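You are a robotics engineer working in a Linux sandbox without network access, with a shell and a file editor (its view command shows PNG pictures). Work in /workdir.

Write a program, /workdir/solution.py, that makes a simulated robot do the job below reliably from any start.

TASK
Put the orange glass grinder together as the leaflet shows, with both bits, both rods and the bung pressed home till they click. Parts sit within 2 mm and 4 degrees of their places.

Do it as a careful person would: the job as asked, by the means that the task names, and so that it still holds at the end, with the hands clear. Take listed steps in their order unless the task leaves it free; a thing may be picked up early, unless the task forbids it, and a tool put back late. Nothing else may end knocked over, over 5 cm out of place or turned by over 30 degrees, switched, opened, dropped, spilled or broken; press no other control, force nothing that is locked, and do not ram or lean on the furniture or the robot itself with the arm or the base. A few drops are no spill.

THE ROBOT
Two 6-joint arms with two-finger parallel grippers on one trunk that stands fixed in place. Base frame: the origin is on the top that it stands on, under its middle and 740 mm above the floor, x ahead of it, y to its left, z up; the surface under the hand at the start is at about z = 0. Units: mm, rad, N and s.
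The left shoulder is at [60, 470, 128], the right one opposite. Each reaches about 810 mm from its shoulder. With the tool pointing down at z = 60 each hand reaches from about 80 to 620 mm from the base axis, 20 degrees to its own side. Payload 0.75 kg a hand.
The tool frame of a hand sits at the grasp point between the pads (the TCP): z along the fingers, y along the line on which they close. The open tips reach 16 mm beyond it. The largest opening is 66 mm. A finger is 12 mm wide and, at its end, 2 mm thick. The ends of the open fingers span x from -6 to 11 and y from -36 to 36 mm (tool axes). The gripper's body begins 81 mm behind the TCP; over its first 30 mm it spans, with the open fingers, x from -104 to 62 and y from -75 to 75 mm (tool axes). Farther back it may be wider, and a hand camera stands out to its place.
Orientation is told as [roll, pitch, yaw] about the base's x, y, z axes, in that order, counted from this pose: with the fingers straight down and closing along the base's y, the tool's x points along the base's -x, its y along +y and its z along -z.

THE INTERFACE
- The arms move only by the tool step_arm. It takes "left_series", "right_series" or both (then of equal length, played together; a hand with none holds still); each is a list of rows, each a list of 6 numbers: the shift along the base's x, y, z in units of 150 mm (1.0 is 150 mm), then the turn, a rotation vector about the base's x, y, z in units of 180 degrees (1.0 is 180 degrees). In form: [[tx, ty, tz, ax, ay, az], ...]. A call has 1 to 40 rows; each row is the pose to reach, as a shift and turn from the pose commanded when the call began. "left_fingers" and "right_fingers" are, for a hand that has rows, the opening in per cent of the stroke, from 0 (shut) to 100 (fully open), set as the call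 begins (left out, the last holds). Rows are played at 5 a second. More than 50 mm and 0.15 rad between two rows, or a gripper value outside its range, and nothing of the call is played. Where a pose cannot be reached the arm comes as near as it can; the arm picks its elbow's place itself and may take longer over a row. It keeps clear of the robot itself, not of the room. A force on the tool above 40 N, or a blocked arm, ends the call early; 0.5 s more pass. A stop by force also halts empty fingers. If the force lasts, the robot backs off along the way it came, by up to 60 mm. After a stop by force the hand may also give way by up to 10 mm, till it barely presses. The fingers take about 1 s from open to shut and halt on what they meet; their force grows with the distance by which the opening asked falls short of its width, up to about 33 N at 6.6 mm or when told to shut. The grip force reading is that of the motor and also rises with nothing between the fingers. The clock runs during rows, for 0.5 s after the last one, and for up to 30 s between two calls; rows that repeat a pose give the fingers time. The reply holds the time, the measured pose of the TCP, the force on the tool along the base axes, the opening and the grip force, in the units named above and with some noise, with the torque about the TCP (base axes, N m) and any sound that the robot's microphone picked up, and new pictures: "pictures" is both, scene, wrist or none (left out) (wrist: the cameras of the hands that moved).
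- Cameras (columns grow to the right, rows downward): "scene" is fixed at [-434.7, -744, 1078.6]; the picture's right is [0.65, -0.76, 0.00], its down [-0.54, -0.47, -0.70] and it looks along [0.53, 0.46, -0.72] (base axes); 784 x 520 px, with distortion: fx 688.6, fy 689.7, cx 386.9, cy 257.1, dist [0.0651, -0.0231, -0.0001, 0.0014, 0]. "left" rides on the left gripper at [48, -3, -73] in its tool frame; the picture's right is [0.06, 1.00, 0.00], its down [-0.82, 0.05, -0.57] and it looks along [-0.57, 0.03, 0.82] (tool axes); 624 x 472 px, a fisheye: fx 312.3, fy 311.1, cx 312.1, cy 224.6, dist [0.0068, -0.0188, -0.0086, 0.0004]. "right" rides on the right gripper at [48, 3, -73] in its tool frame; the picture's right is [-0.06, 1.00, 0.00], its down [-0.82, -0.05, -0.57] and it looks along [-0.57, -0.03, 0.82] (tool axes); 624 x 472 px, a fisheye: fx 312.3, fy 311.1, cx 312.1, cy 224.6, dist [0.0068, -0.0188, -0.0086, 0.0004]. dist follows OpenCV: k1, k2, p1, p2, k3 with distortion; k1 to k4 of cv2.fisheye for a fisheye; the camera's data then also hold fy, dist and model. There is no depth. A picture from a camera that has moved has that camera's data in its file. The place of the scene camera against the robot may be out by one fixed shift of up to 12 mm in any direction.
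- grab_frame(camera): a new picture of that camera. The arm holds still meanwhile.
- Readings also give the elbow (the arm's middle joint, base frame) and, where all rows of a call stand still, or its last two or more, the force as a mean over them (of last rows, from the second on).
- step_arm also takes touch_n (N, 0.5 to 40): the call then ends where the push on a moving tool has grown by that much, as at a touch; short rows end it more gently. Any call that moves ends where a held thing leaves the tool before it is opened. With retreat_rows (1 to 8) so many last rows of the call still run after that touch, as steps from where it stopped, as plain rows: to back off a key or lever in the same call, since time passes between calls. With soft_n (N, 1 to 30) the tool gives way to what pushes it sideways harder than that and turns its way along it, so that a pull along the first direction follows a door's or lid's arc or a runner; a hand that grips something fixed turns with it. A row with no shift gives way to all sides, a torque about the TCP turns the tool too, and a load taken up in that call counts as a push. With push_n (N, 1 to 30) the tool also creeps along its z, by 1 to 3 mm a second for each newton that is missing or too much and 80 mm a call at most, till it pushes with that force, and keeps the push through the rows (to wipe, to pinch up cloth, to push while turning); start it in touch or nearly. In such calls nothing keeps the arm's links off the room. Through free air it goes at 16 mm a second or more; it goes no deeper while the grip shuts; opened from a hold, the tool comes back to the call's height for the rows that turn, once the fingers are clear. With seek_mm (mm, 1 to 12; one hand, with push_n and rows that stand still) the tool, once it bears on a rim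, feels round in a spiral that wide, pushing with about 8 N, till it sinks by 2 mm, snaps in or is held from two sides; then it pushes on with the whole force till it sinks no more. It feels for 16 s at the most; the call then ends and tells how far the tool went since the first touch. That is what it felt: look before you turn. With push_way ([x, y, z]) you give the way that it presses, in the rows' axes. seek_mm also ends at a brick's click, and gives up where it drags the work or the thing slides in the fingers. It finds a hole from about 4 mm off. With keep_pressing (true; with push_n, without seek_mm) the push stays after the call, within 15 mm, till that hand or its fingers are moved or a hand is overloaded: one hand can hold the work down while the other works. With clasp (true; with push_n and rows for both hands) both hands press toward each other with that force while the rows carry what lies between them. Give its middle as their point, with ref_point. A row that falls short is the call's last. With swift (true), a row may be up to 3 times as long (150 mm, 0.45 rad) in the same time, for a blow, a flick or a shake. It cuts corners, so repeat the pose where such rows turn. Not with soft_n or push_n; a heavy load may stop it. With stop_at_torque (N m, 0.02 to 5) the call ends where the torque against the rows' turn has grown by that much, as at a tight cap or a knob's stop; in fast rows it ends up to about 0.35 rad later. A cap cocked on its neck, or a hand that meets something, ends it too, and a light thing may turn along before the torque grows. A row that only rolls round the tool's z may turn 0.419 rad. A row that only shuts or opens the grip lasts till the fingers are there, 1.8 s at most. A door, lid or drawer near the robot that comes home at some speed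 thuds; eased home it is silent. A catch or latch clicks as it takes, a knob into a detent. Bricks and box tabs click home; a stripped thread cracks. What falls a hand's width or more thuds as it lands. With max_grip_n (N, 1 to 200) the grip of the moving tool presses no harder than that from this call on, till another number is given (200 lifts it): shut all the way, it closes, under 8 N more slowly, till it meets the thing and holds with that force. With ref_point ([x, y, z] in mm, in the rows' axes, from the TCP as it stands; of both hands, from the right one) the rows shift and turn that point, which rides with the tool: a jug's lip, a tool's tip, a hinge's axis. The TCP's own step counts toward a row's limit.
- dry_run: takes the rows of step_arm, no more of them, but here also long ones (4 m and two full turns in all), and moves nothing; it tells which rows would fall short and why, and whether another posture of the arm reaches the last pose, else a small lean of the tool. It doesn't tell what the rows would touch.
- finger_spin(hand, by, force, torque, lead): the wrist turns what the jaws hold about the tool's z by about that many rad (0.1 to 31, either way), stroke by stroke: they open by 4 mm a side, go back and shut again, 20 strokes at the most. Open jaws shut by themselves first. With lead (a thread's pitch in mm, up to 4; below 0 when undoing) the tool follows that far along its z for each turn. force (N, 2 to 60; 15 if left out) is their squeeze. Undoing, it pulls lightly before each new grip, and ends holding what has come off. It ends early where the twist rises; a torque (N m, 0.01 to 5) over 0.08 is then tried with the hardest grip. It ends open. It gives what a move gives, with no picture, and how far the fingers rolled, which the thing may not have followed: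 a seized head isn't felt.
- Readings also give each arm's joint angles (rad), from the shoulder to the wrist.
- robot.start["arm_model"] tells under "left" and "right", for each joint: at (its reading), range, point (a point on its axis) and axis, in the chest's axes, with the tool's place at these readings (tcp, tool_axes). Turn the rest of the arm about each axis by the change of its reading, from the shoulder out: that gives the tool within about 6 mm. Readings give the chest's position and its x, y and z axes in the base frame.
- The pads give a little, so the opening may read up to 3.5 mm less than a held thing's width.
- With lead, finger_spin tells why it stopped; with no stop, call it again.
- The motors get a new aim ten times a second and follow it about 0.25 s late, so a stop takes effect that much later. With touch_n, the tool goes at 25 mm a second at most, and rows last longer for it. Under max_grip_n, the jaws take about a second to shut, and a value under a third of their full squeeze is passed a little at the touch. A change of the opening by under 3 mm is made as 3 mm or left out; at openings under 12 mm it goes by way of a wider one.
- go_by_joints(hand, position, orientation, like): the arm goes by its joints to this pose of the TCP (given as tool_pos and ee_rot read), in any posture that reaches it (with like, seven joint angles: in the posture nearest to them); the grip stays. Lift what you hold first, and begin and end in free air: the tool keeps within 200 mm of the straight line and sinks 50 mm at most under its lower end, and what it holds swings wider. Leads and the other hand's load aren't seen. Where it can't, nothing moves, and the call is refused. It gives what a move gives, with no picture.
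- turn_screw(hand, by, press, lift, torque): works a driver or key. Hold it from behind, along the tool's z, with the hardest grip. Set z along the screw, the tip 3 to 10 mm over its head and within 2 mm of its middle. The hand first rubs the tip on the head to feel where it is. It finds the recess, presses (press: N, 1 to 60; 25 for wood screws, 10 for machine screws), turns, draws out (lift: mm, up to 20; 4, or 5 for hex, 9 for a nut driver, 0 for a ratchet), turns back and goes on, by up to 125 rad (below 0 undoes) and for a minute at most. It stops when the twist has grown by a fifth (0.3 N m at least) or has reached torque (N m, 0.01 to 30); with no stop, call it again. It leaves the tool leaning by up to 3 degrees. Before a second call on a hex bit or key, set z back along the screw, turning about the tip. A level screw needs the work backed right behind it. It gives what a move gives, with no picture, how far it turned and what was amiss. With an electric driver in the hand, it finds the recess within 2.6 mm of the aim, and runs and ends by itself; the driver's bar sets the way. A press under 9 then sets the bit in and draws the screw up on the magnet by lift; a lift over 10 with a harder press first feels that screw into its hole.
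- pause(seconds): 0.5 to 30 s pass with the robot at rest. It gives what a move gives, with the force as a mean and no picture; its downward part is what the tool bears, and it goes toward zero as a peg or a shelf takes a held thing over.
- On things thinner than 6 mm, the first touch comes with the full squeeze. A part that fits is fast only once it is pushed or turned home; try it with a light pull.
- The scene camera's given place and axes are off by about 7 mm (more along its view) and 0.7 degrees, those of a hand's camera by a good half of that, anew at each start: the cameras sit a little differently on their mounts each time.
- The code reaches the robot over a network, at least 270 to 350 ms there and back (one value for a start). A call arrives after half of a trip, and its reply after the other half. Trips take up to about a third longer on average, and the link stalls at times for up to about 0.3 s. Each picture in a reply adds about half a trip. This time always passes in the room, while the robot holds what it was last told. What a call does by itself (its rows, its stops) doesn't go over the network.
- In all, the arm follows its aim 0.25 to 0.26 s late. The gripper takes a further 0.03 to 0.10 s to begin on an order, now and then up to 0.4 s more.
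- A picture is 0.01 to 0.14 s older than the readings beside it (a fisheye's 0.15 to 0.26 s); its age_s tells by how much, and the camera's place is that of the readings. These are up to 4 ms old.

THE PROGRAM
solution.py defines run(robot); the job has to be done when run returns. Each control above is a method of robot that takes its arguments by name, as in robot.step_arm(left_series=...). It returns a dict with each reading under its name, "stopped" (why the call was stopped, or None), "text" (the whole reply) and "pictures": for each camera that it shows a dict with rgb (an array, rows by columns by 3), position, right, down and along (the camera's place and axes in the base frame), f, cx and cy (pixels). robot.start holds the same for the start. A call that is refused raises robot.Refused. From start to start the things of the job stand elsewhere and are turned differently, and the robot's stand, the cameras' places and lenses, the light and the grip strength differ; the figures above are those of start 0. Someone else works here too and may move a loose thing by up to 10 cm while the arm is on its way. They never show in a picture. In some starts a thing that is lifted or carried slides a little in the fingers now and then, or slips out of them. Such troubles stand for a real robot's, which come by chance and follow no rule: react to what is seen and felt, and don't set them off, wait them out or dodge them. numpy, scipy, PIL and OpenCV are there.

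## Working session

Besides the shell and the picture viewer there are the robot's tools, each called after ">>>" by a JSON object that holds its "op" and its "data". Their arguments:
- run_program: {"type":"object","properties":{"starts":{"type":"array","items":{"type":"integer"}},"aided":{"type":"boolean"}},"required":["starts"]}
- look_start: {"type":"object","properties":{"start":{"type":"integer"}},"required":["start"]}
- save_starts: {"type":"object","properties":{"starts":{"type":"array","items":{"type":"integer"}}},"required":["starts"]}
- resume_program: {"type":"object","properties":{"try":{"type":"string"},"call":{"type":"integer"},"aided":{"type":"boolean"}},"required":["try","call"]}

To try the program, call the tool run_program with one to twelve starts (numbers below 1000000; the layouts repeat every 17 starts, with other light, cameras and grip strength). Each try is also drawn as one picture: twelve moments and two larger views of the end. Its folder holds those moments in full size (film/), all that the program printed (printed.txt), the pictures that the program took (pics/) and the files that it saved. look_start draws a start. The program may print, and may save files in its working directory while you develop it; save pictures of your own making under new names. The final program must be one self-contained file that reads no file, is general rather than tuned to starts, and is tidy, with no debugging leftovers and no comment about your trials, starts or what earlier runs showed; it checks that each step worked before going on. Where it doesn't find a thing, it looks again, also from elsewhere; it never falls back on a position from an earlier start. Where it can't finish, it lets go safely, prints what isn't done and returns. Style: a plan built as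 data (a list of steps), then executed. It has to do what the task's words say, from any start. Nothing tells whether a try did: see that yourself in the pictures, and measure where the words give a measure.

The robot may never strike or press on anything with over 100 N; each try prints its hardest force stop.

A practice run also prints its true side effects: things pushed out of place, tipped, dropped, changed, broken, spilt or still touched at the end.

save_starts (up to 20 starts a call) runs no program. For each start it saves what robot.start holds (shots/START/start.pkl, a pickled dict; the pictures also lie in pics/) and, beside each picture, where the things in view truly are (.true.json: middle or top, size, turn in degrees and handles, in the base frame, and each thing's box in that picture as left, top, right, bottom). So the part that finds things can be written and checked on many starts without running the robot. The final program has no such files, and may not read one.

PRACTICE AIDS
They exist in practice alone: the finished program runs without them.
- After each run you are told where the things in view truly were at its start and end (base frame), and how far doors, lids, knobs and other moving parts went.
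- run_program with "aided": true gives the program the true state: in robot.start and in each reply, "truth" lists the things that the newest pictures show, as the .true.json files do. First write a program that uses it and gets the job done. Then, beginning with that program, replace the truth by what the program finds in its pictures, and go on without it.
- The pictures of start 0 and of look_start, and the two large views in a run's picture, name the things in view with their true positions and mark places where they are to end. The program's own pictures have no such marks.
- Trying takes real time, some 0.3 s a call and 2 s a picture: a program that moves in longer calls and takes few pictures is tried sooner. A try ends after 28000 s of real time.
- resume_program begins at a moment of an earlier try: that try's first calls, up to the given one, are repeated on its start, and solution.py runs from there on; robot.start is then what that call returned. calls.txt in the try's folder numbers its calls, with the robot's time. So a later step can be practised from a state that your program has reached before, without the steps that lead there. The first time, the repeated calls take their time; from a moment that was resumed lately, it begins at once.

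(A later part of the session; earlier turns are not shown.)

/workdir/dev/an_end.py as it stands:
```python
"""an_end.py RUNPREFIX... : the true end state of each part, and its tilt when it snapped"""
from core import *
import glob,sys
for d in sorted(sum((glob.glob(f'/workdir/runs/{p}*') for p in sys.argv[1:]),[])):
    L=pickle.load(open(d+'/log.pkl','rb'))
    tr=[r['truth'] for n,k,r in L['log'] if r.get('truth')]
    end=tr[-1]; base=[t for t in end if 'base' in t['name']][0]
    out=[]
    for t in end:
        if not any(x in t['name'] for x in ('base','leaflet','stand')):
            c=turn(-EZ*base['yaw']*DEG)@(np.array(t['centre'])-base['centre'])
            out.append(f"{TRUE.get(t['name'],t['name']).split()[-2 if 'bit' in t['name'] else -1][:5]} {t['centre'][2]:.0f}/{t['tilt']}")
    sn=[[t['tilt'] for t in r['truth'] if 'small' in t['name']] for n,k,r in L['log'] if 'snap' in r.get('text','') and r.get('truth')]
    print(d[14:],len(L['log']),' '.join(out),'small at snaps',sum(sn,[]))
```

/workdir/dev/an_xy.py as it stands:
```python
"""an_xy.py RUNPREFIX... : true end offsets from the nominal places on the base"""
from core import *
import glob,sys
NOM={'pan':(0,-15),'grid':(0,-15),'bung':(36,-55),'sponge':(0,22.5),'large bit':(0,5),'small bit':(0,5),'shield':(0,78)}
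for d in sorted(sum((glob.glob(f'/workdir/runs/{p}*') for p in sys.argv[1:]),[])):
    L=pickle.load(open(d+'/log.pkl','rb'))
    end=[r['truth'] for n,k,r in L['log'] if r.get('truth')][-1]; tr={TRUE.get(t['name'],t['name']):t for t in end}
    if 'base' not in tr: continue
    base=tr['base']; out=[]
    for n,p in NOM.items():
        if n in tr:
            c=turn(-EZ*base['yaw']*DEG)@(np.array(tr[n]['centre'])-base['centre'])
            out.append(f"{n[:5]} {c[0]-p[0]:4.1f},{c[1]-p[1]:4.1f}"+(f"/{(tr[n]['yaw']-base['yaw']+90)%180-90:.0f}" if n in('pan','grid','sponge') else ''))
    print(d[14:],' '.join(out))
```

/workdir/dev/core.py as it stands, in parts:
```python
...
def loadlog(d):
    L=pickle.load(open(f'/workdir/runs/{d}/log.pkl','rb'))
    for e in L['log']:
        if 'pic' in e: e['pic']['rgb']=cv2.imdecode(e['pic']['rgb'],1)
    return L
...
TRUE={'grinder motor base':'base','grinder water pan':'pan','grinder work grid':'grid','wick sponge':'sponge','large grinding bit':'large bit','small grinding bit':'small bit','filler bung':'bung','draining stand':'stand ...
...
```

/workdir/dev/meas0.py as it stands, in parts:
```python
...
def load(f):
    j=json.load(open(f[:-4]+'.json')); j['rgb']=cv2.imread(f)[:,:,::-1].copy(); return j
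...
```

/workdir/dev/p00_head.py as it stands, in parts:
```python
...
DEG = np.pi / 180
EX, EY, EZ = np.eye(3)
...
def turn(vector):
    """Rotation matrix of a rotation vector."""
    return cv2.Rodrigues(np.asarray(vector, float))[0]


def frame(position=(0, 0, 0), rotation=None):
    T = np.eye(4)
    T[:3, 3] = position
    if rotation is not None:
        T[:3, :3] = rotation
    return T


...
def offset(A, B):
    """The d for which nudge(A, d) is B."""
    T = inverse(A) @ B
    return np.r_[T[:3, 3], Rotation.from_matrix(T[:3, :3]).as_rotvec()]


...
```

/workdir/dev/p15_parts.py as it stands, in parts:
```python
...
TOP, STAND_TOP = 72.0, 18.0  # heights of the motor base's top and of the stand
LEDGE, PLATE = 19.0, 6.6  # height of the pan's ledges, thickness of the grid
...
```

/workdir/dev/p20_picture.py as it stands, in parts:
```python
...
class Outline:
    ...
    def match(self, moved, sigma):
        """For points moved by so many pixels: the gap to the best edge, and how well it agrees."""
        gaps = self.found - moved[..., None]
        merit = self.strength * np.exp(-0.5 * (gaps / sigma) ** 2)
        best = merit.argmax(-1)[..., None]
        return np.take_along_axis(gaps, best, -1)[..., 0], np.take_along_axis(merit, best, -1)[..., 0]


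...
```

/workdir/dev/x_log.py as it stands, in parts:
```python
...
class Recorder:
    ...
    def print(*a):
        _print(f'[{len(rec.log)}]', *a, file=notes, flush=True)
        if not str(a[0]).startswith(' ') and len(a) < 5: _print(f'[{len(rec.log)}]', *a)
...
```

>>> {"op": "run_program", "data": {"starts": [200,201,202,203,204,205,206,207,208,209,210,211], "aided": true}}

```text
start 200: the program ran to its end; ended at 1347 s after 673 calls; force stops 0; side effects: none; picture: runs/041_start200/film.png
truly, at the start (base frame, mm): grinder motor base middle [177.0, 54.0, 63.0], turned -85.0 degrees; grinder water pan middle [-28.0, 287.0, 13.0], turned -95.0 degrees; grinder work grid middle [226.0, -200.0, 12.0], turned -133.0 degrees; wick sponge middle [48.0, -170.0, 23.0], turned -157.0 degrees; splash shield middle [285.0, 459.0, 69.0], turned -87.0 degrees; large grinding bit middle [269.0, -374.0, 11.0], turned 51.0 degrees; small grinding bit middle [-7.0, -254.0, 15.0], turned 35.0 degrees; filler bung middle [218.0, 232.0, 10.0], turned 175.0 degrees; shield rod middle [291.0, 339.0, 42.0], turned -87.0 degrees; shield rod middle [294.0, 289.0, 42.0], turned -87.0 degrees; draining stand middle [289.0, 379.0, 16.0], turned -87.0 degrees; grinder leaflet middle [480.0, 11.0, 133.0], turned -90.0 degrees
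truly, at the end (base frame, mm): grinder motor base middle [177.0, 54.0, 63.0], turned -85.0 degrees; grinder water pan middle [162.0, 52.0, 85.0], turned -85.0 degrees; grinder work grid middle [162.0, 51.0, 103.0], turned -85.0 degrees; wick sponge middle [199.0, 54.0, 99.0], turned -85.0 degrees; splash shield middle [255.0, 61.0, 133.0], turned -85.0 degrees; large grinding bit middle [182.0, 54.0, 105.0], turned 74.0 degrees; small grinding bit middle [182.0, 54.0, 131.0], turned -2.0 degrees; filler bung middle [125.0, 12.0, 101.0], turned -170.0 degrees; shield rod middle [250.0, 120.0, 96.0], turned -156.0 degrees; shield rod middle [260.0, 1.0, 96.0], turned -175.0 degrees; draining stand middle [286.0, 381.0, 16.0], turned -87.0 degrees
[119] grid: stopped in row 12 (right hand): the held thing left the tool; the commanded pose is now the measured one
[184] bung: lost sight of it on the way down
[673] the grinder is put together

start 201: the program ran to its end; ended at 1138 s after 624 calls; force stops 0; side effects: none; picture: runs/041_start201/film.png
truly, at the start (base frame, mm): grinder motor base middle [282.0, 36.0, 63.0], turned -100.0 degrees; grinder water pan middle [99.0, 258.0, 13.0], turned 132.0 degrees; grinder work grid middle [255.0, -193.0, 12.0], turned -78.0 degrees; wick sponge middle [420.0, -314.0, 23.0], turned -176.0 degrees; splash shield middle [351.0, 408.0, 69.0], turned -92.0 degrees; large grinding bit middle [42.0, -126.0, 11.0], turned -40.0 degrees; small grinding bit middle [336.0, -371.0, 15.0], turned -47.0 degrees; filler bung middle [429.0, 410.0, 10.0], turned 86.0 degrees; shield rod middle [347.0, 288.0, 42.0], turned -92.0 degrees; shield rod middle [345.0, 238.0, 42.0], turned -92.0 degrees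; draining stand middle [348.0, 328.0, 16.0], turned -92.0 degrees; grinder leaflet middle [558.0, -28.0, 133.0], turned -88.0 degrees
truly, at the end (base frame, mm): grinder motor base middle [282.0, 36.0, 63.0], turned -100.0 degrees; grinder water pan middle [268.0, 38.0, 85.0], turned -99.0 degrees; grinder work grid middle [268.0, 39.0, 103.0], turned -99.0 degrees; wick sponge middle [305.0, 32.0, 99.0], turned -99.0 degrees; splash shield middle [359.0, 23.0, 133.0], turned -100.0 degrees; large grinding bit middle [287.0, 35.0, 105.0], turned 87.0 degrees; small grinding bit middle [287.0, 35.0, 131.0], turned -111.0 degrees; filler bung middle [222.0, 10.0, 101.0], turned 150.0 degrees; shield rod middle [369.0, 82.0, 96.0], turned -145.0 degrees; shield rod middle [349.0, -37.0, 96.0], turned -131.0 degrees; draining stand middle [347.0, 330.0, 16.0], turned -92.0 degrees
[624] the grinder is put together

start 202: the program ran to its end; ended at 1549 s after 848 calls; force stops 0; side effects: none; picture: runs/041_start202/film.png
truly, at the start (base frame, mm): grinder motor base middle [206.0, 21.0, 63.0], turned -169.0 degrees; grinder water pan middle [194.0, 285.0, 13.0], turned -14.0 degrees; grinder work grid middle [292.0, -180.0, 12.0], turned 92.0 degrees; wick sponge middle [235.0, -320.0, 23.0], turned 25.0 degrees; splash shield middle [391.0, 321.0, 69.0], turned -89.0 degrees; large grinding bit middle [407.0, -142.0, 11.0], turned 40.0 degrees; small grinding bit middle [311.0, -295.0, 15.0], turned 125.0 degrees; filler bung middle [356.0, 128.0, 10.0], turned 138.0 degrees; shield rod middle [393.0, 201.0, 42.0], turned -89.0 degrees; shield rod middle [395.0, 151.0, 42.0], turned -89.0 degrees; grinder leaflet middle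 [552.0, -31.0, 133.0], turned -86.0 degrees; draining stand middle [393.0, 241.0, 16.0], turned -89.0 degrees
truly, at the end (base frame, mm): grinder motor base middle [204.0, 26.0, 63.0], turned -172.0 degrees; grinder water pan middle [202.0, 40.0, 85.0], turned -172.0 degrees; grinder work grid middle [201.0, 40.0, 103.0], turned -172.0 degrees; wick sponge middle [207.0, 3.0, 99.0], turned 8.0 degrees; splash shield middle [216.0, -51.0, 133.0], turned -172.0 degrees; large grinding bit middle [205.0, 21.0, 105.0], turned 60.0 degrees; small grinding bit middle [205.0, 21.0, 131.0], turned 165.0 degrees; filler bung middle [160.0, 74.0, 101.0], turned -174.0 degrees; shield rod middle [275.0, -43.0, 96.0], turned -157.0 degrees; shield rod middle [156.0, -60.0, 96.0], turned -96.0 degrees; draining stand middle [388.0, 245.0, 16.0], turned -89.0 degrees
[324] bung: it doesn't sit right
[848] the grinder is put together

start 203: the program ran to its end; ended at 1501 s after 762 calls; force stops 0; side effects: none; picture: runs/041_start203/film.png
truly, at the start (base frame, mm): grinder motor base middle [210.0, -46.0, 63.0], turned -86.0 degrees; grinder water pan middle [68.0, 167.0, 13.0], turned 51.0 degrees; grinder work grid middle [361.0, -231.0, 12.0], turned 97.0 degrees; wick sponge middle [171.0, -342.0, 23.0], turned 57.0 degrees; splash shield middle [311.0, 338.0, 69.0], turned -83.0 degrees; large grinding bit middle [116.0, -202.0, 11.0], turned 89.0 degrees; small grinding bit middle [112.0, -329.0, 15.0], turned 137.0 degrees; filler bung middle [394.0, 41.0, 10.0], turned 101.0 degrees; shield rod middle [327.0, 219.0, 42.0], turned -83.0 degrees; shield rod middle [333.0, 169.0, 42.0], turned -83.0 degrees; draining stand middle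 [322.0, 259.0, 16.0], turned -83.0 degrees; grinder leaflet middle [547.0, -155.0, 133.0], turned -89.0 degrees
truly, at the end (base frame, mm): grinder motor base middle [210.0, -46.0, 63.0], turned -86.0 degrees; grinder water pan middle [195.0, -46.0, 85.0], turned -86.0 degrees; grinder work grid middle [195.0, -46.0, 103.0], turned -86.0 degrees; wick sponge middle [232.0, -43.0, 99.0], turned -86.0 degrees; splash shield middle [288.0, -41.0, 133.0], turned -86.0 degrees; large grinding bit middle [215.0, -45.0, 105.0], turned 72.0 degrees; small grinding bit middle [215.0, -45.0, 131.0], turned -95.0 degrees; filler bung middle [158.0, -85.0, 101.0], turned 117.0 degrees; shield rod middle [284.0, 20.0, 96.0], turned -131.0 degrees; shield rod middle [292.0, -100.0, 96.0], turned -162.0 degrees; draining stand middle [318.0, 263.0, 16.0], turned -83.0 degrees
[54] pan: lost sight of it on the way down
[207] grid: it doesn't sit right
[762] the grinder is put together

start 204: the program ran to its end; ended at 1125 s after 632 calls; force stops 0; side effects: none; picture: runs/041_start204/film.png
truly, at the start (base frame, mm): grinder motor base middle [259.0, -94.0, 63.0], turned -96.0 degrees; grinder water pan middle [176.0, 179.0, 13.0], turned 2.0 degrees; grinder work grid middle [166.0, -284.0, 12.0], turned 79.0 degrees; wick sponge middle [285.0, -490.0, 23.0], turned 141.0 degrees; splash shield middle [429.0, 251.0, 69.0], turned -90.0 degrees; large grinding bit middle [225.0, -410.0, 11.0], turned 141.0 degrees; small grinding bit middle [273.0, -271.0, 15.0], turned -64.0 degrees; filler bung middle [366.0, -235.0, 10.0], turned -137.0 degrees; shield rod middle [430.0, 131.0, 42.0], turned -90.0 degrees; shield rod middle [430.0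, 81.0, 42.0], turned -90.0 degrees; draining stand middle [429.0, 171.0, 16.0], turned -90.0 degrees; grinder leaflet middle [548.0, -292.0, 133.0], turned -95.0 degrees
truly, at the end (base frame, mm): grinder motor base middle [259.0, -94.0, 63.0], turned -96.0 degrees; grinder water pan middle [244.0, -92.0, 85.0], turned -96.0 degrees; grinder work grid middle [244.0, -92.0, 103.0], turned -95.0 degrees; wick sponge middle [281.0, -95.0, 99.0], turned -95.0 degrees; splash shield middle [337.0, -101.0, 133.0], turned -95.0 degrees; large grinding bit middle [264.0, -94.0, 105.0], turned -159.0 degrees; small grinding bit middle [264.0, -95.0, 131.0], turned -105.0 degrees; filler bung middle [201.0, -124.0, 101.0], turned -97.0 degrees; shield rod middle [343.0, -42.0, 96.0], turned -150.0 degrees; shield rod middle [331.0, -161.0, 96.0], turned -126.0 degrees; grinder leaflet middle [548.0, -292.0, 133.0], turned -95.0 degrees
[632] the grinder is put together

start 205: the program ran to its end; ended at 1515 s after 844 calls; force stops 0; side effects: none; picture: runs/041_start205/film.png
truly, at the start (base frame, mm): grinder motor base middle [244.0, -48.0, 63.0], turned -155.0 degrees; grinder water pan middle [117.0, 228.0, 13.0], turned -27.0 degrees; grinder work grid middle [111.0, -276.0, 12.0], turned 76.0 degrees; wick sponge middle [277.0, -201.0, 23.0], turned 143.0 degrees; splash shield middle [352.0, 343.0, 69.0], turned -71.0 degrees; large grinding bit middle [274.0, -390.0, 11.0], turned -95.0 degrees; small grinding bit middle [387.0, -225.0, 15.0], turned -29.0 degrees; filler bung middle [397.0, -46.0, 10.0], turned 143.0 degrees; shield rod middle [391.0, 229.0, 42.0], turned -71.0 degrees; shield rod middle [407.0, 182.0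, 42.0], turned -71.0 degrees; draining stand middle [378.0, 267.0, 16.0], turned -71.0 degrees; grinder leaflet middle [569.0, -228.0, 133.0], turned -78.0 degrees
truly, at the end (base frame, mm): grinder motor base middle [244.0, -48.0, 63.0], turned -155.0 degrees; grinder water pan middle [237.0, -35.0, 85.0], turned -156.0 degrees; grinder work grid middle [237.0, -35.0, 103.0], turned -156.0 degrees; wick sponge middle [252.0, -70.0, 99.0], turned -156.0 degrees; splash shield middle [276.0, -119.0, 133.0], turned -155.0 degrees; large grinding bit middle [246.0, -52.0, 105.0], turned 47.0 degrees; small grinding bit middle [246.0, -52.0, 131.0], turned 55.0 degrees; filler bung middle [187.0, -14.0, 101.0], turned 114.0 degrees; shield rod middle [331.0, -94.0, 96.0], turned -155.0 degrees; shield rod middle [222.0, -144.0, 96.0], turned -127.0 degrees; draining stand middle [376.0, 270.0, 16.0], turned -71.0 degrees; grinder leaflet middle [569.0, -228.0, 133.0], turned -78.0 degrees
[155] grid: it doesn't sit right
[226] grid: it doesn't sit right
[463] large bit: stopped in row 11 (right hand): the held thing left the tool; the commanded pose is now the measured one
[844] the grinder is put together

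start 206: the program ran to its end; ended at 1161 s after 648 calls; force stops 0; side effects: none; picture: runs/041_start206/film.png
truly, at the start (base frame, mm): grinder motor base middle [194.0, -38.0, 63.0], turned -91.0 degrees; grinder water pan middle [144.0, 277.0, 13.0], turned -91.0 degrees; grinder work grid middle [139.0, -283.0, 12.0], turned -20.0 degrees; wick sponge middle [283.0, -161.0, 23.0], turned -172.0 degrees; splash shield middle [343.0, 319.0, 69.0], turned -84.0 degrees; large grinding bit middle [381.0, -130.0, 11.0], turned -25.0 degrees; small grinding bit middle [313.0, -421.0, 15.0], turned 36.0 degrees; filler bung middle [99.0, 83.0, 10.0], turned 7.0 degrees; shield rod middle [356.0, 200.0, 42.0], turned -84.0 degrees; shield rod middle [361.0, 150.0, 42.0], turned -84.0 degrees; draining stand middle [352.0, 239.0, 16.0], turned -84.0 degrees; grinder leaflet middle [550.0, -119.0, 133.0], turned -93.0 degrees
truly, at the end (base frame, mm): grinder motor base middle [194.0, -37.0, 63.0], turned -91.0 degrees; grinder water pan middle [179.0, -37.0, 85.0], turned -91.0 degrees; grinder work grid middle [180.0, -38.0, 103.0], turned -91.0 degrees; wick sponge middle [217.0, -38.0, 99.0], turned -91.0 degrees; splash shield middle [272.0, -38.0, 133.0], turned -91.0 degrees; large grinding bit middle [199.0, -37.0, 105.0], turned -53.0 degrees; small grinding bit middle [199.0, -37.0, 131.0], turned 38.0 degrees; filler bung middle [139.0, -73.0, 101.0], turned -35.0 degrees; shield rod middle [273.0, 22.0, 96.0], turned -166.0 degrees; shield rod middle [271.0, -98.0, 96.0], turned -166.0 degrees; draining stand middle [350.0, 242.0, 16.0], turned -85.0 degrees
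[648] the grinder is put together

start 207: the program ran to its end; ended at 1686 s after 892 calls; force stops 0; side effects: none; picture: runs/041_start207/film.png
truly, at the start (base frame, mm): grinder motor base middle [171.0, -5.0, 63.0], turned 173.0 degrees; grinder water pan middle [208.0, 193.0, 13.0], turned 90.0 degrees; grinder work grid middle [258.0, -251.0, 12.0], turned -114.0 degrees; wick sponge middle [63.0, -240.0, 23.0], turned -165.0 degrees; splash shield middle [390.0, 317.0, 69.0], turned -91.0 degrees; large grinding bit middle [206.0, -418.0, 11.0], turned 91.0 degrees; small grinding bit middle [135.0, -176.0, 15.0], turned 34.0 degrees; filler bung middle [436.0, 185.0, 11.0], turned 87.0 degrees; shield rod middle [389.0, 197.0, 42.0], turned -91.0 degrees; shield rod middle [389.0, 147.0, 42.0], turned -91.0 degrees; draining stand middle [389.0, 237.0, 16.0], turned -91.0 degrees; grinder leaflet middle [519.0, -232.0, 133.0], turned -91.0 degrees
truly, at the end (base frame, mm): grinder motor base middle [171.0, -6.0, 63.0], turned 173.0 degrees; grinder water pan middle [173.0, 10.0, 85.0], turned 172.0 degrees; grinder work grid middle [174.0, 10.0, 103.0], turned 173.0 degrees; wick sponge middle [169.0, -27.0, 99.0], turned 173.0 degrees; splash shield middle [162.0, -83.0, 133.0], turned 173.0 degrees; large grinding bit middle [171.0, -11.0, 105.0], turned 152.0 degrees; small grinding bit middle [171.0, -11.0, 131.0], turned 58.0 degrees; filler bung middle [143.0, 54.0, 101.0], turned -130.0 degrees; shield rod middle [221.0, -91.0, 96.0], turned -167.0 degrees; shield rod middle [102.0, -75.0, 96.0], turned 157.0 degrees; draining stand middle [384.0, 241.0, 16.0], turned -92.0 degrees; grinder leaflet middle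 [519.0, -232.0, 133.0], turned -91.0 degrees
[715] second rod: the left arm can't go straight there
[720] second rod: the left arm can't go straight there
[892] the grinder is put together

start 208: the program ran to its end; ended at 1166 s after 641 calls; force stops 0; side effects: none; picture: runs/041_start208/film.png
truly, at the start (base frame, mm): grinder motor base middle [315.0, -50.0, 63.0], turned -90.0 degrees; grinder water pan middle [148.0, 245.0, 13.0], turned 124.0 degrees; grinder work grid middle [56.0, -153.0, 12.0], turned 39.0 degrees; wick sponge middle [305.0, -191.0, 23.0], turned -154.0 degrees; splash shield middle [499.0, 311.0, 69.0], turned -75.0 degrees; large grinding bit middle [437.0, -308.0, 11.0], turned 71.0 degrees; small grinding bit middle [234.0, -249.0, 15.0], turned -123.0 degrees; filler bung middle [229.0, 74.0, 10.0], turned -65.0 degrees; shield rod middle [529.0, 195.0, 42.0], turned -75.0 degrees; shield rod middle [541.0, 146.0, 42.0], turned -75.0 degrees; grinder leaflet middle [597.0, -214.0, 133.0], turned -93.0 degrees; draining stand middle [519.0, 233.0, 16.0], turned -75.0 degrees
truly, at the end (base frame, mm): grinder motor base middle [315.0, -50.0, 63.0], turned -90.0 degrees; grinder water pan middle [300.0, -50.0, 85.0], turned -91.0 degrees; grinder work grid middle [300.0, -51.0, 103.0], turned -91.0 degrees; wick sponge middle [337.0, -51.0, 99.0], turned 89.0 degrees; splash shield middle [393.0, -50.0, 133.0], turned -90.0 degrees; large grinding bit middle [320.0, -50.0, 105.0], turned 24.0 degrees; small grinding bit middle [320.0, -50.0, 131.0], turned -176.0 degrees; filler bung middle [260.0, -86.0, 101.0], turned -42.0 degrees; shield rod middle [393.0, 10.0, 96.0], turned -136.0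 degrees; shield rod middle [393.0, -110.0, 96.0], turned -180.0 degrees
[641] the grinder is put together

start 209: the program ran to its end; ended at 1257 s after 718 calls; force stops 0; side effects: none; picture: runs/041_start209/film.png
truly, at the start (base frame, mm): grinder motor base middle [191.0, -59.0, 63.0], turned -79.0 degrees; grinder water pan middle [137.0, 271.0, 13.0], turned -174.0 degrees; grinder work grid middle [199.0, -271.0, 12.0], turned -76.0 degrees; wick sponge middle [350.0, -232.0, 23.0], turned 84.0 degrees; splash shield middle [381.0, 346.0, 69.0], turned -109.0 degrees; large grinding bit middle [174.0, -392.0, 11.0], turned -74.0 degrees; small grinding bit middle [321.0, -285.0, 15.0], turned 98.0 degrees; filler bung middle [123.0, 90.0, 10.0], turned -45.0 degrees; shield rod middle [341.0, 233.0, 42.0], turned -109.0 degrees; shield rod middle [324.0, 185.0, 42.0], turned -109.0 degrees; grinder leaflet middle [517.0, -269.0, 133.0], turned -97.0 degrees; draining stand middle [354.0, 270.0, 16.0], turned -109.0 degrees
truly, at the end (base frame, mm): grinder motor base middle [191.0, -59.0, 63.0], turned -79.0 degrees; grinder water pan middle [176.0, -62.0, 85.0], turned -79.0 degrees; grinder work grid middle [177.0, -63.0, 103.0], turned -79.0 degrees; wick sponge middle [214.0, -55.0, 99.0], turned -79.0 degrees; splash shield middle [268.0, -44.0, 133.0], turned -79.0 degrees; large grinding bit middle [196.0, -58.0, 105.0], turned 83.0 degrees; small grinding bit middle [196.0, -58.0, 131.0], turned 87.0 degrees; filler bung middle [145.0, -106.0, 101.0], turned 2.0 degrees; shield rod middle [256.0, 15.0, 96.0], turned -154.0 degrees; shield rod middle [279.0, -103.0, 96.0], turned 176.0 degrees; draining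 stand middle [352.0, 273.0, 16.0], turned -110.0 degrees; grinder leaflet middle [517.0, -269.0, 133.0], turned -97.0 degrees
[119] grid: stopped in row 9 (right hand): the held thing left the tool; the commanded pose is now the measured one
[718] the grinder is put together

start 210: the program ran to its end; ended at 1177 s after 687 calls; force stops 0; side effects: none; picture: runs/041_start210/film.png
truly, at the start (base frame, mm): grinder motor base middle [252.0, -98.0, 63.0], turned -6.0 degrees; grinder water pan middle [157.0, 198.0, 13.0], turned -95.0 degrees; grinder work grid middle [323.0, -408.0, 12.0], turned -128.0 degrees; wick sponge middle [382.0, -87.0, 23.0], turned -9.0 degrees; splash shield middle [319.0, 344.0, 69.0], turned -88.0 degrees; large grinding bit middle [151.0, -267.0, 11.0], turned 116.0 degrees; small grinding bit middle [395.0, -205.0, 15.0], turned -44.0 degrees; filler bung middle [401.0, -34.0, 10.0], turned 37.0 degrees; shield rod middle [324.0, 224.0, 42.0], turned -88.0 degrees; shield rod middle [326.0, 174.0, 42.0], turned -88.0 degrees; grinder leaflet middle [565.0, -228.0, 133.0], turned -101.0 degrees; draining stand middle [322.0, 264.0, 16.0], turned -88.0 degrees
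truly, at the end (base frame, mm): grinder motor base middle [252.0, -98.0, 63.0], turned -6.0 degrees; grinder water pan middle [251.0, -113.0, 85.0], turned -6.0 degrees; grinder work grid middle [252.0, -113.0, 103.0], turned -6.0 degrees; wick sponge middle [255.0, -76.0, 99.0], turned 174.0 degrees; splash shield middle [259.0, -21.0, 133.0], turned -6.0 degrees; large grinding bit middle [252.0, -93.0, 105.0], turned 63.0 degrees; small grinding bit middle [252.0, -93.0, 131.0], turned -28.0 degrees; filler bung middle [283.0, -156.0, 101.0], turned 26.0 degrees; shield rod middle [200.0, -15.0, 96.0], turned -170.0 degrees; shield rod middle [319.0, -27.0, 96.0], turned -80.0 degrees; draining stand middle [320.0, 266.0, 16.0], turned -88.0 degrees; grinder leaflet middle [565.0, -228.0, 133.0], turned -101.0 degrees
[687] the grinder is put together

start 211: the program ran to its end; ended at 1197 s after 659 calls; force stops 0; side effects: none; picture: runs/041_start211/film.png
truly, at the start (base frame, mm): grinder motor base middle [291.0, -43.0, 63.0], turned -95.0 degrees; grinder water pan middle [170.0, 274.0, 13.0], turned -129.0 degrees; grinder work grid middle [199.0, -241.0, 12.0], turned -43.0 degrees; wick sponge middle [263.0, -438.0, 23.0], turned -38.0 degrees; splash shield middle [432.0, 329.0, 69.0], turned -81.0 degrees; small grinding bit middle [218.0, -418.0, 15.0], turned -119.0 degrees; filler bung middle [458.0, 41.0, 10.0], turned 0.0 degrees; shield rod middle [450.0, 210.0, 42.0], turned -81.0 degrees; shield rod middle [457.0, 161.0, 42.0], turned -81.0 degrees; draining stand middle [444.0, 250.0, 16.0], turned -81.0 degrees; grinder leaflet middle [611.0, -89.0, 133.0], turned -90.0 degrees
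truly, at the end (base frame, mm): grinder motor base middle [291.0, -43.0, 63.0], turned -94.0 degrees; grinder water pan middle [277.0, -41.0, 85.0], turned -95.0 degrees; grinder work grid middle [276.0, -40.0, 103.0], turned -95.0 degrees; wick sponge middle [313.0, -44.0, 99.0], turned -95.0 degrees; splash shield middle [370.0, -49.0, 133.0], turned -95.0 degrees; large grinding bit middle [296.0, -43.0, 105.0], turned 153.0 degrees; small grinding bit middle [296.0, -43.0, 131.0], turned 30.0 degrees; filler bung middle [234.0, -73.0, 101.0], turned -11.0 degrees; shield rod middle [374.0, 11.0, 96.0], turned -125.0 degrees; shield rod middle [365.0, -109.0, 96.0], turned 176.0 degrees; draining stand middle [440.0, 252.0, 16.0], turned -82.0 degrees
[659] the grinder is put together
```

```bash
cd /workdir/dev; export OMP_NUM_THREADS=1; python3 an_end.py 041; python3 an_xy.py 041; cat an_press.py | head -30
```

```text
041_start200 673 pan 85/0 grid 103/0 spong 99/0 shiel 133/0 large 105/0 small 131/1 bung 101/0 rod 96/0 rod 96/0 small at snaps [0, 0, 3, 2, 1]
041_start201 624 pan 85/0 grid 103/0 spong 99/0 shiel 133/0 large 105/0 small 131/2 bung 101/0 rod 96/0 rod 96/0 small at snaps [0, 0, 3, 2, 2]
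041_start202 848 pan 85/0 grid 103/0 spong 99/0 shiel 133/0 large 105/0 small 131/1 bung 101/0 rod 96/0 rod 96/0 small at snaps [0, 0, 3, 1, 1]
041_start203 762 pan 85/0 grid 103/0 spong 99/0 shiel 133/0 large 105/0 small 131/1 bung 101/0 rod 96/0 rod 96/0 small at snaps [0, 0, 2, 1, 1]
041_start204 632 pan 85/0 grid 103/0 spong 99/0 shiel 133/0 large 105/0 small 131/1 bung 101/0 rod 96/0 rod 96/0 small at snaps [0, 0, 1, 1, 1]
041_start205 844 pan 85/0 grid 103/0 spong 99/0 shiel 133/0 large 105/0 small 131/1 bung 101/0 rod 96/0 rod 96/0 small at snaps [0, 0, 2, 1, 1]
041_start206 648 pan 85/0 grid 103/0 spong 99/0 shiel 133/0 large 105/0 small 131/1 bung 101/0 rod 96/0 rod 96/0 small at snaps [0, 0, 3, 1, 1]
041_start207 892 pan 85/0 grid 103/0 spong 99/0 shiel 133/0 large 105/0 small 131/0 bung 101/0 rod 96/0 rod 96/0 small at snaps [0, 0, 2, 1, 0]
041_start208 641 pan 85/0 grid 103/0 spong 99/0 shiel 133/0 large 105/0 small 131/0 bung 101/0 rod 96/0 rod 96/0 small at snaps [0, 0, 1, 1, 0]
041_start209 718 pan 85/0 grid 103/0 spong 99/0 shiel 133/0 large 105/0 small 131/1 bung 101/0 rod 96/0 rod 96/0 small at snaps [0, 0, 2, 1, 1]
041_start210 687 pan 85/0 grid 103/0 spong 99/0 shiel 133/0 large 105/0 small 131/1 bung 101/0 rod 96/0 rod 96/0 small at snaps [0, 0, 2, 1, 1]
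041_start211 659 pan 85/0 grid 103/0 spong 99/0 shiel 133/0 large 105/0 small 131/0 bung 101/0 rod 96/0 rod 96/0 small at snaps [0, 0, 1, 0, 0]
041_start200 pan  0.7,-0.1/0 grid  1.7,-0.2/0 bung  1.3,-0.5 spong  1.9,-0.6/0 large  0.4,-0.0 small  0.4,-0.0
041_start201 pan  0.5, 0.9/1 grid -0.5, 0.7/1 bung  0.0, 0.4 spong -0.1, 0.8/1 large  0.1, 0.1 small  0.1, 0.1
041_start202 pan  0.0, 0.9/0 grid  1.0, 0.7/0 bung  0.9, 1.3 spong  0.2, 0.7/0 large -0.3, 0.1 small -0.3, 0.1
041_start203 pan -1.0, 0.0/0 grid -1.0, 0.0/0 bung -0.7, 0.4 spong -1.5,-0.3/0 large -0.6, 0.1 small -0.6, 0.1
041_start204 pan -0.4,-0.1/0 grid -0.4,-0.1/1 bung -0.1, 0.5 spong -1.3,-0.5/1 large -0.5,-0.0 small  0.5, 0.1
041_start205 pan  0.9, 0.3/-1 grid  0.9, 0.3/-1 bung  1.3, 0.1 spong  2.0, 0.8/-1 large -0.1,-0.5 small -0.1,-0.5
041_start206 pan  0.3, 0.0/0 grid  1.2, 1.0/0 bung  1.0, 0.6 spong  0.6, 0.5/0 large -0.1,-0.0 small -0.1,-0.0
041_start207 pan -0.0,-1.1/-1 grid -1.0,-1.2/0 bung -0.9,-1.1 spong -0.6,-1.4/0 large -0.6,-0.0 small -0.6,-0.0
041_start208 pan -0.0, 0.0/-1 grid  1.0, 0.0/-1 bung  0.0, 0.0 spong  1.0,-0.5/-1 large  0.0, 0.0 small  0.0, 0.0
041_start209 pan  0.1,-0.3/0 grid  1.3, 0.5/0 bung  1.4, 0.9 spong  0.5, 0.8/0 large -0.0, 0.1 small -0.0, 0.1
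041_start210 pan  0.6,-0.0/0 grid  1.6, 0.1/0 bung  0.9, 0.6 spong  0.7,-0.3/0 large -0.5,-0.0 small -0.5,-0.0
041_start211 pan -1.0, 0.9/-1 grid -1.9,-0.2/-1 bung -2.1, 0.2 spong -0.5,-0.5/-1 large -0.3,-0.0 small -0.3,-0.0
"""an_press.py RUNPREFIX... : height / tilt @ force during each press"""
import glob,sys,re
for d in sorted(sum((glob.glob(f'/workdir/runs/{p}*') for p in sys.argv[1:]),[])):
    part=None; seq=[]
    for l in open(d+'/notes.txt').read().split('\n')+['']:
        m=re.search(r'circle 1\.3 \S+ \[(.*?)\] \[(.*?)\] ?(CLICK)? ?(stop)?',l)
        if m:
            a=[float(x) for x in m[1].split()]; f=[float(x) for x in m[2].split()]
            seq.append(f"{a[1]:.1f}/{a[2]:.0f}@{f[2]:.0f}{'*' if m[3] else ''}{'STOP' if m[4] else ''}")
        elif 'only' not in l and 'upright' not in l and seq: print(d[18:],part,*seq); seq=[]
        m=re.match(r'\[\d+\] (\w+(?: bit| rod)?) (left|right) ',l)
        if m: part=m[1]+' '+m[2][0]
```

```bash
cd /workdir/dev; export OMP_NUM_THREADS=1; cat > an_grid.py <<'E'
"""an_grid.py RUNPREFIX: where the grid stands on the base at the start of each step, believed and true"""
from core import *
import glob,sys
for d in sorted(sum((glob.glob(f'/workdir/runs/{p}*') for p in sys.argv[1:]),[])):
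    L=pickle.load(open(d+'/log.pkl','rb')); marks=[]
    for l in open(d+'/notes.txt'):
        m=re.match(r'\[(\d+)\] (\w+(?: bit| rod)?) (left|right) ',l)
        if m: marks.append((int(m[1]),m[2]))
    marks=marks[[n for _,n in marks].index('bung'):]+[(len(L['log']),'end')]
    out=[]
    for c,n in marks:
        vs=[v for v in L['views'] if v['call']<=c and {'base','grid'}<={x['name'] for x in v['notes'] if x['ok']}]
        W=vs[-1]['notes'][-1]['where']; o=offset(W['base']@frame((0,-15,TOP+LEDGE)),W['grid'])
        tr={}
        for e in L['log'][:c]:
            for t in e[2].get('truth') or []: tr[TRUE.get(t['name'])]=t
        t=turn(-EZ*tr['base']['yaw']*DEG)@(np.array(tr['grid']['centre'])-tr['base']['centre'])
        out.append(f"{n[:3]} {o[0]:.1f},{o[1]:.1f}/{o[5]/DEG:.1f}({t[0]:.1f},{t[1]+15:.1f})")
    print(d[23:],' '.join(out))
E
python3 an_grid.py 041; grep -h "off middle" /workdir/runs/041_start2{00,10,11}/notes.txt
```

```text
200 bun -0.1,-0.6/0.1(-0.3,-0.0) bun -0.3,-0.0/-0.0(-0.3,-0.0) spo 0.1,0.2/0.1(-0.3,-0.0) lar 0.0,-0.3/0.0(-0.3,-0.0) sma 0.3,0.2/0.0(1.7,-0.2) fir 1.2,-0.2/-0.1(1.7,-0.2) sec 1.6,-0.2/-0.1(1.7,-0.2) shi 1.5,-0.1/0.0(1.7,-0.2) end 1.6,-0.2/-0.1(1.7,-0.2)
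201 bun 0.3,0.9/-0.2(0.5,0.9) spo -0.1,-0.1/0.1(0.6,-0.1) lar -0.7,0.1/0.3(-0.3,-0.3) sma -0.2,0.3/0.2(-0.5,0.7) fir -0.9,0.3/0.3(-0.5,0.7) sec -0.4,0.9/0.4(-0.5,0.7) shi -1.0,0.6/0.3(-0.5,0.7) end -0.3,0.7/0.4(-0.5,0.7)
202 bun -0.8,0.1/0.1(-0.9,-0.1) bun 0.4,-1.3/-3.2(0.9,-0.3) gri 0.9,0.7/-1.0(0.2,1.8) gri -0.5,-0.6/0.4(-1.1,0.0) spo 0.0,0.0/-0.0(0.0,0.9) lar -0.2,0.1/-0.1(-1.0,1.0) sma -0.0,0.5/0.0(1.0,0.7) fir 1.1,1.1/-0.2(1.0,0.7) sec 1.2,0.6/-0.2(1.0,0.7) shi 0.8,0.7/-0.3(1.0,0.7) shi 0.3,0.6/-0.5(1.0,0.7) end 0.5,0.6/-0.4(1.0,0.7)
203 bun 1.0,0.2/-0.3(0.9,-0.1) gri 0.8,-1.1/-0.4(0.9,-1.1) spo 0.1,-0.1/0.2(-0.0,-0.0) lar -0.3,0.1/-0.3(-1.0,0.0) sma -0.2,0.0/-0.3(-1.0,0.0) fir -0.8,0.1/0.1(-1.0,0.0) sec -0.7,0.1/0.0(-1.0,0.0) shi -1.2,0.2/0.0(-1.0,0.0) end -0.8,-0.1/0.1(-1.0,0.0)
204 bun -1.1,-1.0/0.5(-1.4,-0.2) gri -0.2,-1.3/-0.3(-0.3,-1.1) spo -0.1,-0.2/0.1(-0.4,-0.1) lar -0.3,-0.1/0.0(-0.4,-0.1) sma -0.4,-0.8/0.2(-0.4,-0.1) fir -0.5,-0.5/0.2(-0.4,-0.1) sec -0.5,-0.4/0.3(-0.4,-0.1) shi -0.4,-0.2/0.1(-0.4,-0.1) end -0.2,-0.7/-0.0(-0.4,-0.1)
205 bun 0.8,-0.9/-1.0(1.3,-1.1) gri 1.0,0.6/-1.0(0.9,0.3) spo -0.7,-0.6/0.2(-0.5,-0.2) lar -0.8,0.8/-0.3(-1.4,0.2) lar -0.8,0.8/-0.3(-1.4,0.2) lar -0.8,0.8/-0.3(-1.4,0.2) sma 0.1,0.7/-0.0(0.9,0.3) fir 1.4,0.9/-0.3(0.9,0.3) sec 1.2,0.6/-0.5(0.9,0.3) shi 1.1,0.9/-0.4(0.9,0.3) shi 1.1,0.9/-0.4(0.9,0.3) end 0.7,0.8/-0.5(0.9,0.3)
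206 bun -0.4,-0.8/0.2(-0.7,-1.0) gri -0.3,-1.1/0.2(-0.7,-1.0) spo -0.3,0.3/-0.2(-0.7,-0.0) lar 0.4,0.7/-0.1(-0.7,-0.0) sma 0.2,0.4/-0.1(0.2,1.0) fir 1.0,0.9/0.0(0.2,1.0) sec 1.3,0.7/-0.1(1.2,1.0) shi 1.1,0.9/0.1(1.2,1.0) end 0.9,0.6/-0.2(1.2,1.0)
207 bun 0.4,0.3/-0.2(0.7,1.0) gri -1.0,-0.2/-0.5(-1.0,-1.2) spo -0.2,-0.1/-0.1(-0.0,-1.1) lar -0.4,-0.4/-0.1(-1.0,-1.2) sma -0.4,-0.3/-0.2(-1.0,-1.2) fir -0.4,-0.4/-0.1(-1.0,-1.2) sec -0.5,-0.6/-0.1(-1.0,-1.2) sec -0.6,-0.5/-0.1(-1.0,-1.2) shi -0.3,-0.5/-0.1(-1.0,-1.2) shi -0.5,-0.3/-0.5(-1.0,-1.2) end -0.6,-0.8/-0.0(-1.0,-1.2)
208 bun 0.4,0.5/-0.2(-1.0,1.0) gri -0.8,0.4/-0.2(-1.0,0.0) spo -0.1,-0.0/-0.0(-0.0,0.0) lar 0.6,0.2/-0.7(1.0,0.0) sma 0.1,0.5/-0.6(1.0,0.0) fir 0.5,0.7/-0.7(1.0,0.0) sec 1.0,0.1/-0.7(1.0,0.0) shi 0.7,0.5/-0.7(1.0,0.0) end 1.0,0.0/-0.8(1.0,0.0)
209 bun 0.5,-0.3/-0.1(1.3,0.5) gri -0.9,-0.3/-0.2(-1.9,0.1) spo 0.0,0.2/-0.1(-0.7,0.9) lar 0.4,0.8/0.1(0.3,0.7) sma 0.3,0.7/0.2(1.3,0.5) fir 1.1,0.9/0.1(1.3,0.5) sec 1.4,0.6/0.1(1.3,0.5) shi 1.3,0.8/0.3(1.3,0.5) end 1.1,0.8/-0.2(1.3,0.5)
210 bun -0.3,0.9/-0.3(-0.5,0.9) gri -1.2,0.2/-0.0(-1.4,-0.2) gri 0.9,-0.6/-0.1(0.7,-1.0) spo -0.1,-0.2/0.1(-0.4,-0.1) lar 0.5,0.1/0.1(0.6,-0.0) sma 0.6,0.2/0.1(1.6,0.1) fir 0.9,0.1/-0.2(1.6,0.1) sec 1.1,0.8/-0.2(1.6,0.1) shi 1.3,0.7/-0.1(1.6,0.1) end 1.7,0.6/-0.6(1.6,0.1)
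211 bun -1.3,0.4/0.4(-1.8,0.8) gri -1.0,0.1/-0.5(-0.8,0.9) spo 0.1,-0.1/-0.0(0.2,1.0) lar 0.0,-0.6/-0.2(0.3,-0.0) sma -0.3,-0.7/-0.1(-1.7,-0.2) fir -1.1,-0.3/0.0(-1.7,-0.2) sec -1.1,-0.5/-0.1(-1.9,-0.2) shi -0.6,-0.6/0.1(-1.9,-0.2) end -0.9,-0.7/0.1(-1.9,-0.2)
[261]    off middle [ 0.1   0.21  0.17  0.04 -0.    0.13] 0.31
[318]    off middle [ 0.01 -0.31  0.28  0.01  0.03  0.03] 0.33
[223]    off middle [-1.02  0.26  0.16  0.06 -0.03 -0.04] 1.08
[260]    off middle [ 0.87 -0.62  0.2   0.06 -0.03 -0.12] 1.13
[296]    off middle [-0.09 -0.16  0.17  0.04 -0.01  0.05] 0.22
[363]    off middle [0.54 0.06 0.19 0.04 0.05 0.1 ] 0.6
[249]    off middle [-0.81  0.02  0.24  0.09  0.   -0.56] 1.13
[282]    off middle [ 0.14 -0.13  0.22  0.03  0.03 -0.02] 0.2
[340]    off middle [ 0.01 -0.61  0.28 -0.   -0.   -0.18] 0.71
```

```bash
cd /workdir/runs; awk -F'[][]' '$2>=160 && $2<=400' 041_start202/notes.txt | cut -c1-120; echo ----; awk -F'[][]' '$2>=95 && $2<=300' 041_start205/notes.txt | cut -c1-120; echo ---;  awk -F'[][]' '$2>=660 && $2<=800' 041_start207/notes.txt | cut -c1-120
```

```text
[163]    grasp [ 0.3  -1.59  0.41]
[173]    close bung [13.09  0.38  0.87  0.42]
[178]    rim 7 [0.25 1.9  0.47]
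[185]    circle 1.5 1 [0.4 4.8 3.8] [ 2.8 -1.4 11.5]  
[186]    felt [0.3 4.5 4. ] [ 2.9 -0.2 13.4]
[188]    seen [0.7 4.6 4.4] 
[190]    circle 1.3 4 [0.8 4.7 4.6] [ 1.6 -2.   6.1]  
[199]    upright [-4.6 13.9  7.   1.4] [1.  4.6 4. ]
[201]    circle 1.3 4 [1.  4.6 4.5] [ 6.3  1.  10.8]  
[209]    upright [-4.7 13.7  6.   1.1] [1.2 4.9 5.1]
[211]    circle 1.3 4 [0.7 0.7 7.1] [ 3.9  5.6 11.6] CLICK 
[226]    upright [ 6.6 14.9 13.   1.4] [1.7 0.8 6.5]
[228]    circle 1.3 4 [1.8 0.7 6.6] [-1.   0.1 17.3] CLICK 
[237]    upright [ 5.9 14.9  7.   1.6] [2.1 0.7 5.6]
[239]    circle 1.3 4 [2.3 0.7 6. ] [-0.1 -8.3 20.4] CLICK 
[253]    upright [ 5.4 14.8 12.   1.3] [2.6 0.6 5.4]
[255]    circle 1.3 4 [2.8 0.6 5.6] [ -6.4 -13.7  20. ] CLICK 
[263]    upright [ 4.9 14.9  6.   1.1] [2.8 0.5 5.2]
[265]    circle 1.3 4 [3.1 0.2 5.3] [ -6.6 -18.4  23.3] CLICK 
[277]    upright [ 4.6 15.3 10.   1.2] [ 3.3 -0.   4.8]
[279]    circle 1.3 0 [ 3.5 -0.2  5.3] [-10.2 -18.7  22.9] CLICK 
[293]    upright [ 4.7 15.7 12.   1.2] [ 2.8 -0.8  5.7]
[295]       only ['grid', 'bung']
[295]    circle 1.3 0 [ 3.4 -0.6  5.9] [-14.5 -17.5  22.6] CLICK 
[305]       only ['grid', 'bung']
[305]    upright [ 5.2 16.   8.   1.3] [ 3.8 -0.5  4.9]
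[307]    circle 1.3 0 [ 4.4 -0.4  5.6] [ -9.3 -28.7  25.4] CLICK 
[316]    upright [ 4.8 15.6  7.   1.3] [6.2 4.5 1.7]
[320]    after True [4.83 2.89 3.53]
[322]    after True [1.75 3.71 1.6 ]
[324]    after True [ 0.13  2.81 10.39]
[324] bung: it doesn't sit right
[327] bung right 0.15 tilt -22 at [ 0.  0. 16.] w 22 False
[333]    close right [15.39  0.28 -1.71  0.14]
[342]    grasp [ 0.16 -0.04  0.16]
[345]    circle 1.3 4 [ 0.6  2.2 12.4] [ 0.2 10.8 16. ] CLICK 
[359]    upright [12.2 15.5 12.   3.7] [0.6 1.6 7.3]
[361]    circle 1.3 4 [0.3 0.1 1.5] [ 0.9  4.9 13.9] CLICK 
[363]    circle 1.3 4 [ 0.  -0.4  0.7] [-0.7 -5.5 14.9] CLICK 
[365]    circle 1.3 4 [ 0.  -0.2  0.9] [ 0.3  4.3 23.3] CLICK 
[369]    after True [0.34 0.78 0.75]
[372]    off middle [ 0.79  0.56  0.28 -0.01 -0.   -1.33] 1.71
[374] grid left -0.04 tilt 0 at [61.  0. 14.] w 3.2 False
[380]    close left [26.48  0.93  0.85  0.42]
[388]    grasp [0.38 0.33 0.25]
[390]    middle True [ 1.22  1.07  0.3   0.06 -0.03 -1.05]
[394]    middle True [ 1.11  0.84  0.34  0.06 -0.11 -0.87]
[398]    middle True [ 0.47  0.24  0.65 -0.01 -0.1  -0.27]
----
[98]    close right [25.13  1.29 -0.19  0.14]
[107]    grasp [ 0.22 -0.43  0.47]
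[118]    close grid [13.09  1.94  0.47  0.21]
[123]    rim 33.5 [0.09 1.64 0.33]
[136]    rim 6.3 [0.25 2.31 0.61]
[143]    circle 1.5 1 [0.9 4.1 2.6] [ 0.8 -1.1  7.2]  
[144]    felt [0.8 4.1 2.8] [-0.3 -3.1 10.4]
[146]    seen [0.8 4.2 2.6] 
[146]    draw
[151]    after True [4.35 0.89 0.29]
[153]    after True [4.59 1.09 0.52]
[155]    after True [4.73 1.   0.51]
[155] grid: it doesn't sit right
[157] grid right 0.17 tilt 0 at [61.  0. 14.] w 3.2 False
[163]    close right [26.27  0.91  0.1   0.36]
[171]    grasp [0.54 0.66 0.15]
[182]    close grid [14.7   1.99 -1.51  0.27]
[187]    rim 33.5 [0.31 2.81 0.37]
[200]    rim 6.3 [0.27 1.86 0.52]
[206]    circle 1.5 1 [0.5 4.6 3.2] [0.  0.  6.3]  
[208]    circle 2 1 [0.7 4.7 3.5] [-0.6  0.7  8.9]  
[210]    circle 2.5 1 [0.7 4.7 3.7] [-0.5  0.  11.2]  
[212]    circle 3 1 [0.7 4.6 3.6] [-0.1 -0.2 10.5]  
[214]    circle 3.5 1 [1.2 4.1 3.3] [-1.7 -2.8  7.6]  
[215]    felt [0.9 4.2 3.6] [ 0.   3.9 18.5]
[217]    seen [0.8 4.4 3.3] 
[217]    draw
[222]    after True [4.44 1.24 0.42]
[224]    after True [4.66 1.12 0.24]
[226]    after True [4.79 1.06 0.2 ]
[226] grid: it doesn't sit right
[229] grid left 0.29 tilt -7 at [-61.   0.  14.] w 3.2 False
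[235]    close left [30.01  1.77 -1.06  0.08]
[243]    grasp [ 0.36 -0.22  0.55]
[254]    close grid [15.04  0.54  2.2   0.2 ]
[263]    rim 33.5 [0.34 1.77 0.6 ]
[281]    rim 6.3 [0.23 2.77 1.16]
[288]    felt [0.1 0.5 1.5] [ 4.7 -8.7 10.2]
[290]    seen [0.9 0.8 0.4] 
[293]    after True [0.34 0.42 0.52]
[297] bung right 0.01 tilt -7 at [ 0.  0. 15.] w 22 False
---
[661]       only ['second rod']
[661]    upright [-6.2 29.6 10.   3.1] [ 5.2 13.5  5.6]
[663]    circle 3.5 1 [ 7.8 13.8  7. ] [ 1.9 -9.8 14.9]  
[677]       only ['second rod']
[677]    upright [-7.  29.3 12.   3.5] [10.9 14.1  6.5]
[679]    circle 4 1 [11.2 15.7  9.6] [ 0.2 -4.9 14.1]  
[694]    upright [-9.5 29.1 13.   6.6] [23.1 16.3 10.7]
[696]    circle 5 1 [26.4 16.1 17. ] [ 0.5 -2.5 10.9]  
[711]    upright [-16.7  29.1  13.    4. ] [31.9 14.2 25.5]
[711]    felt [31.9 14.2 25.5] [ 1.2 -5.9  4.4]
[713]    seen [31.2 14.9 26. ] 
[715] second rod: the left arm can't go straight there
[720] second rod: the left arm can't go straight there
[728]    close second rod [22.8   1.97  1.94  0.34]
[738] second rod left 0.2 tilt -22 at [ 0.  0. 33.] w 10 False
[744]    close left [24.33  0.75  1.23  0.27]
[753]    grasp [0.39 0.14 0.3 ]
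[763]    close second rod [24.47  1.24  0.34  0.16]
[772]    rim 14 [ 0.35 -0.83  0.38]
[781]    felt [0.8 1.6 1.6] [ 3.1 -7.6 10.7]
[783]    seen [0.2 1.9 1.1] 
[785]    circle 1.3 4 [0.4 1.8 0.5] [ 3.  -5.4  5.2]  
[787]    circle 1.3 4 [0.3 1.7 0.5] [ 1.1 -2.9  8. ]  
[789]    circle 1.3 4 [0.1 0.6 0.4] [-3.7  7.5  4.6] CLICK 
[791]    circle 1.3 4 [0.1 0.6 0.2] [ 0.9 -2.8 17. ] CLICK 
[793]    circle 1.3 4 [0.3 0.6 0.4] [-0.6  2.2 17. ] CLICK 
[795]    circle 1.3 4 [0.1 0.6 0.1] [ 0.6 -5.  25.2] CLICK 
[799]    after True [0.17 1.28 0.07]
```

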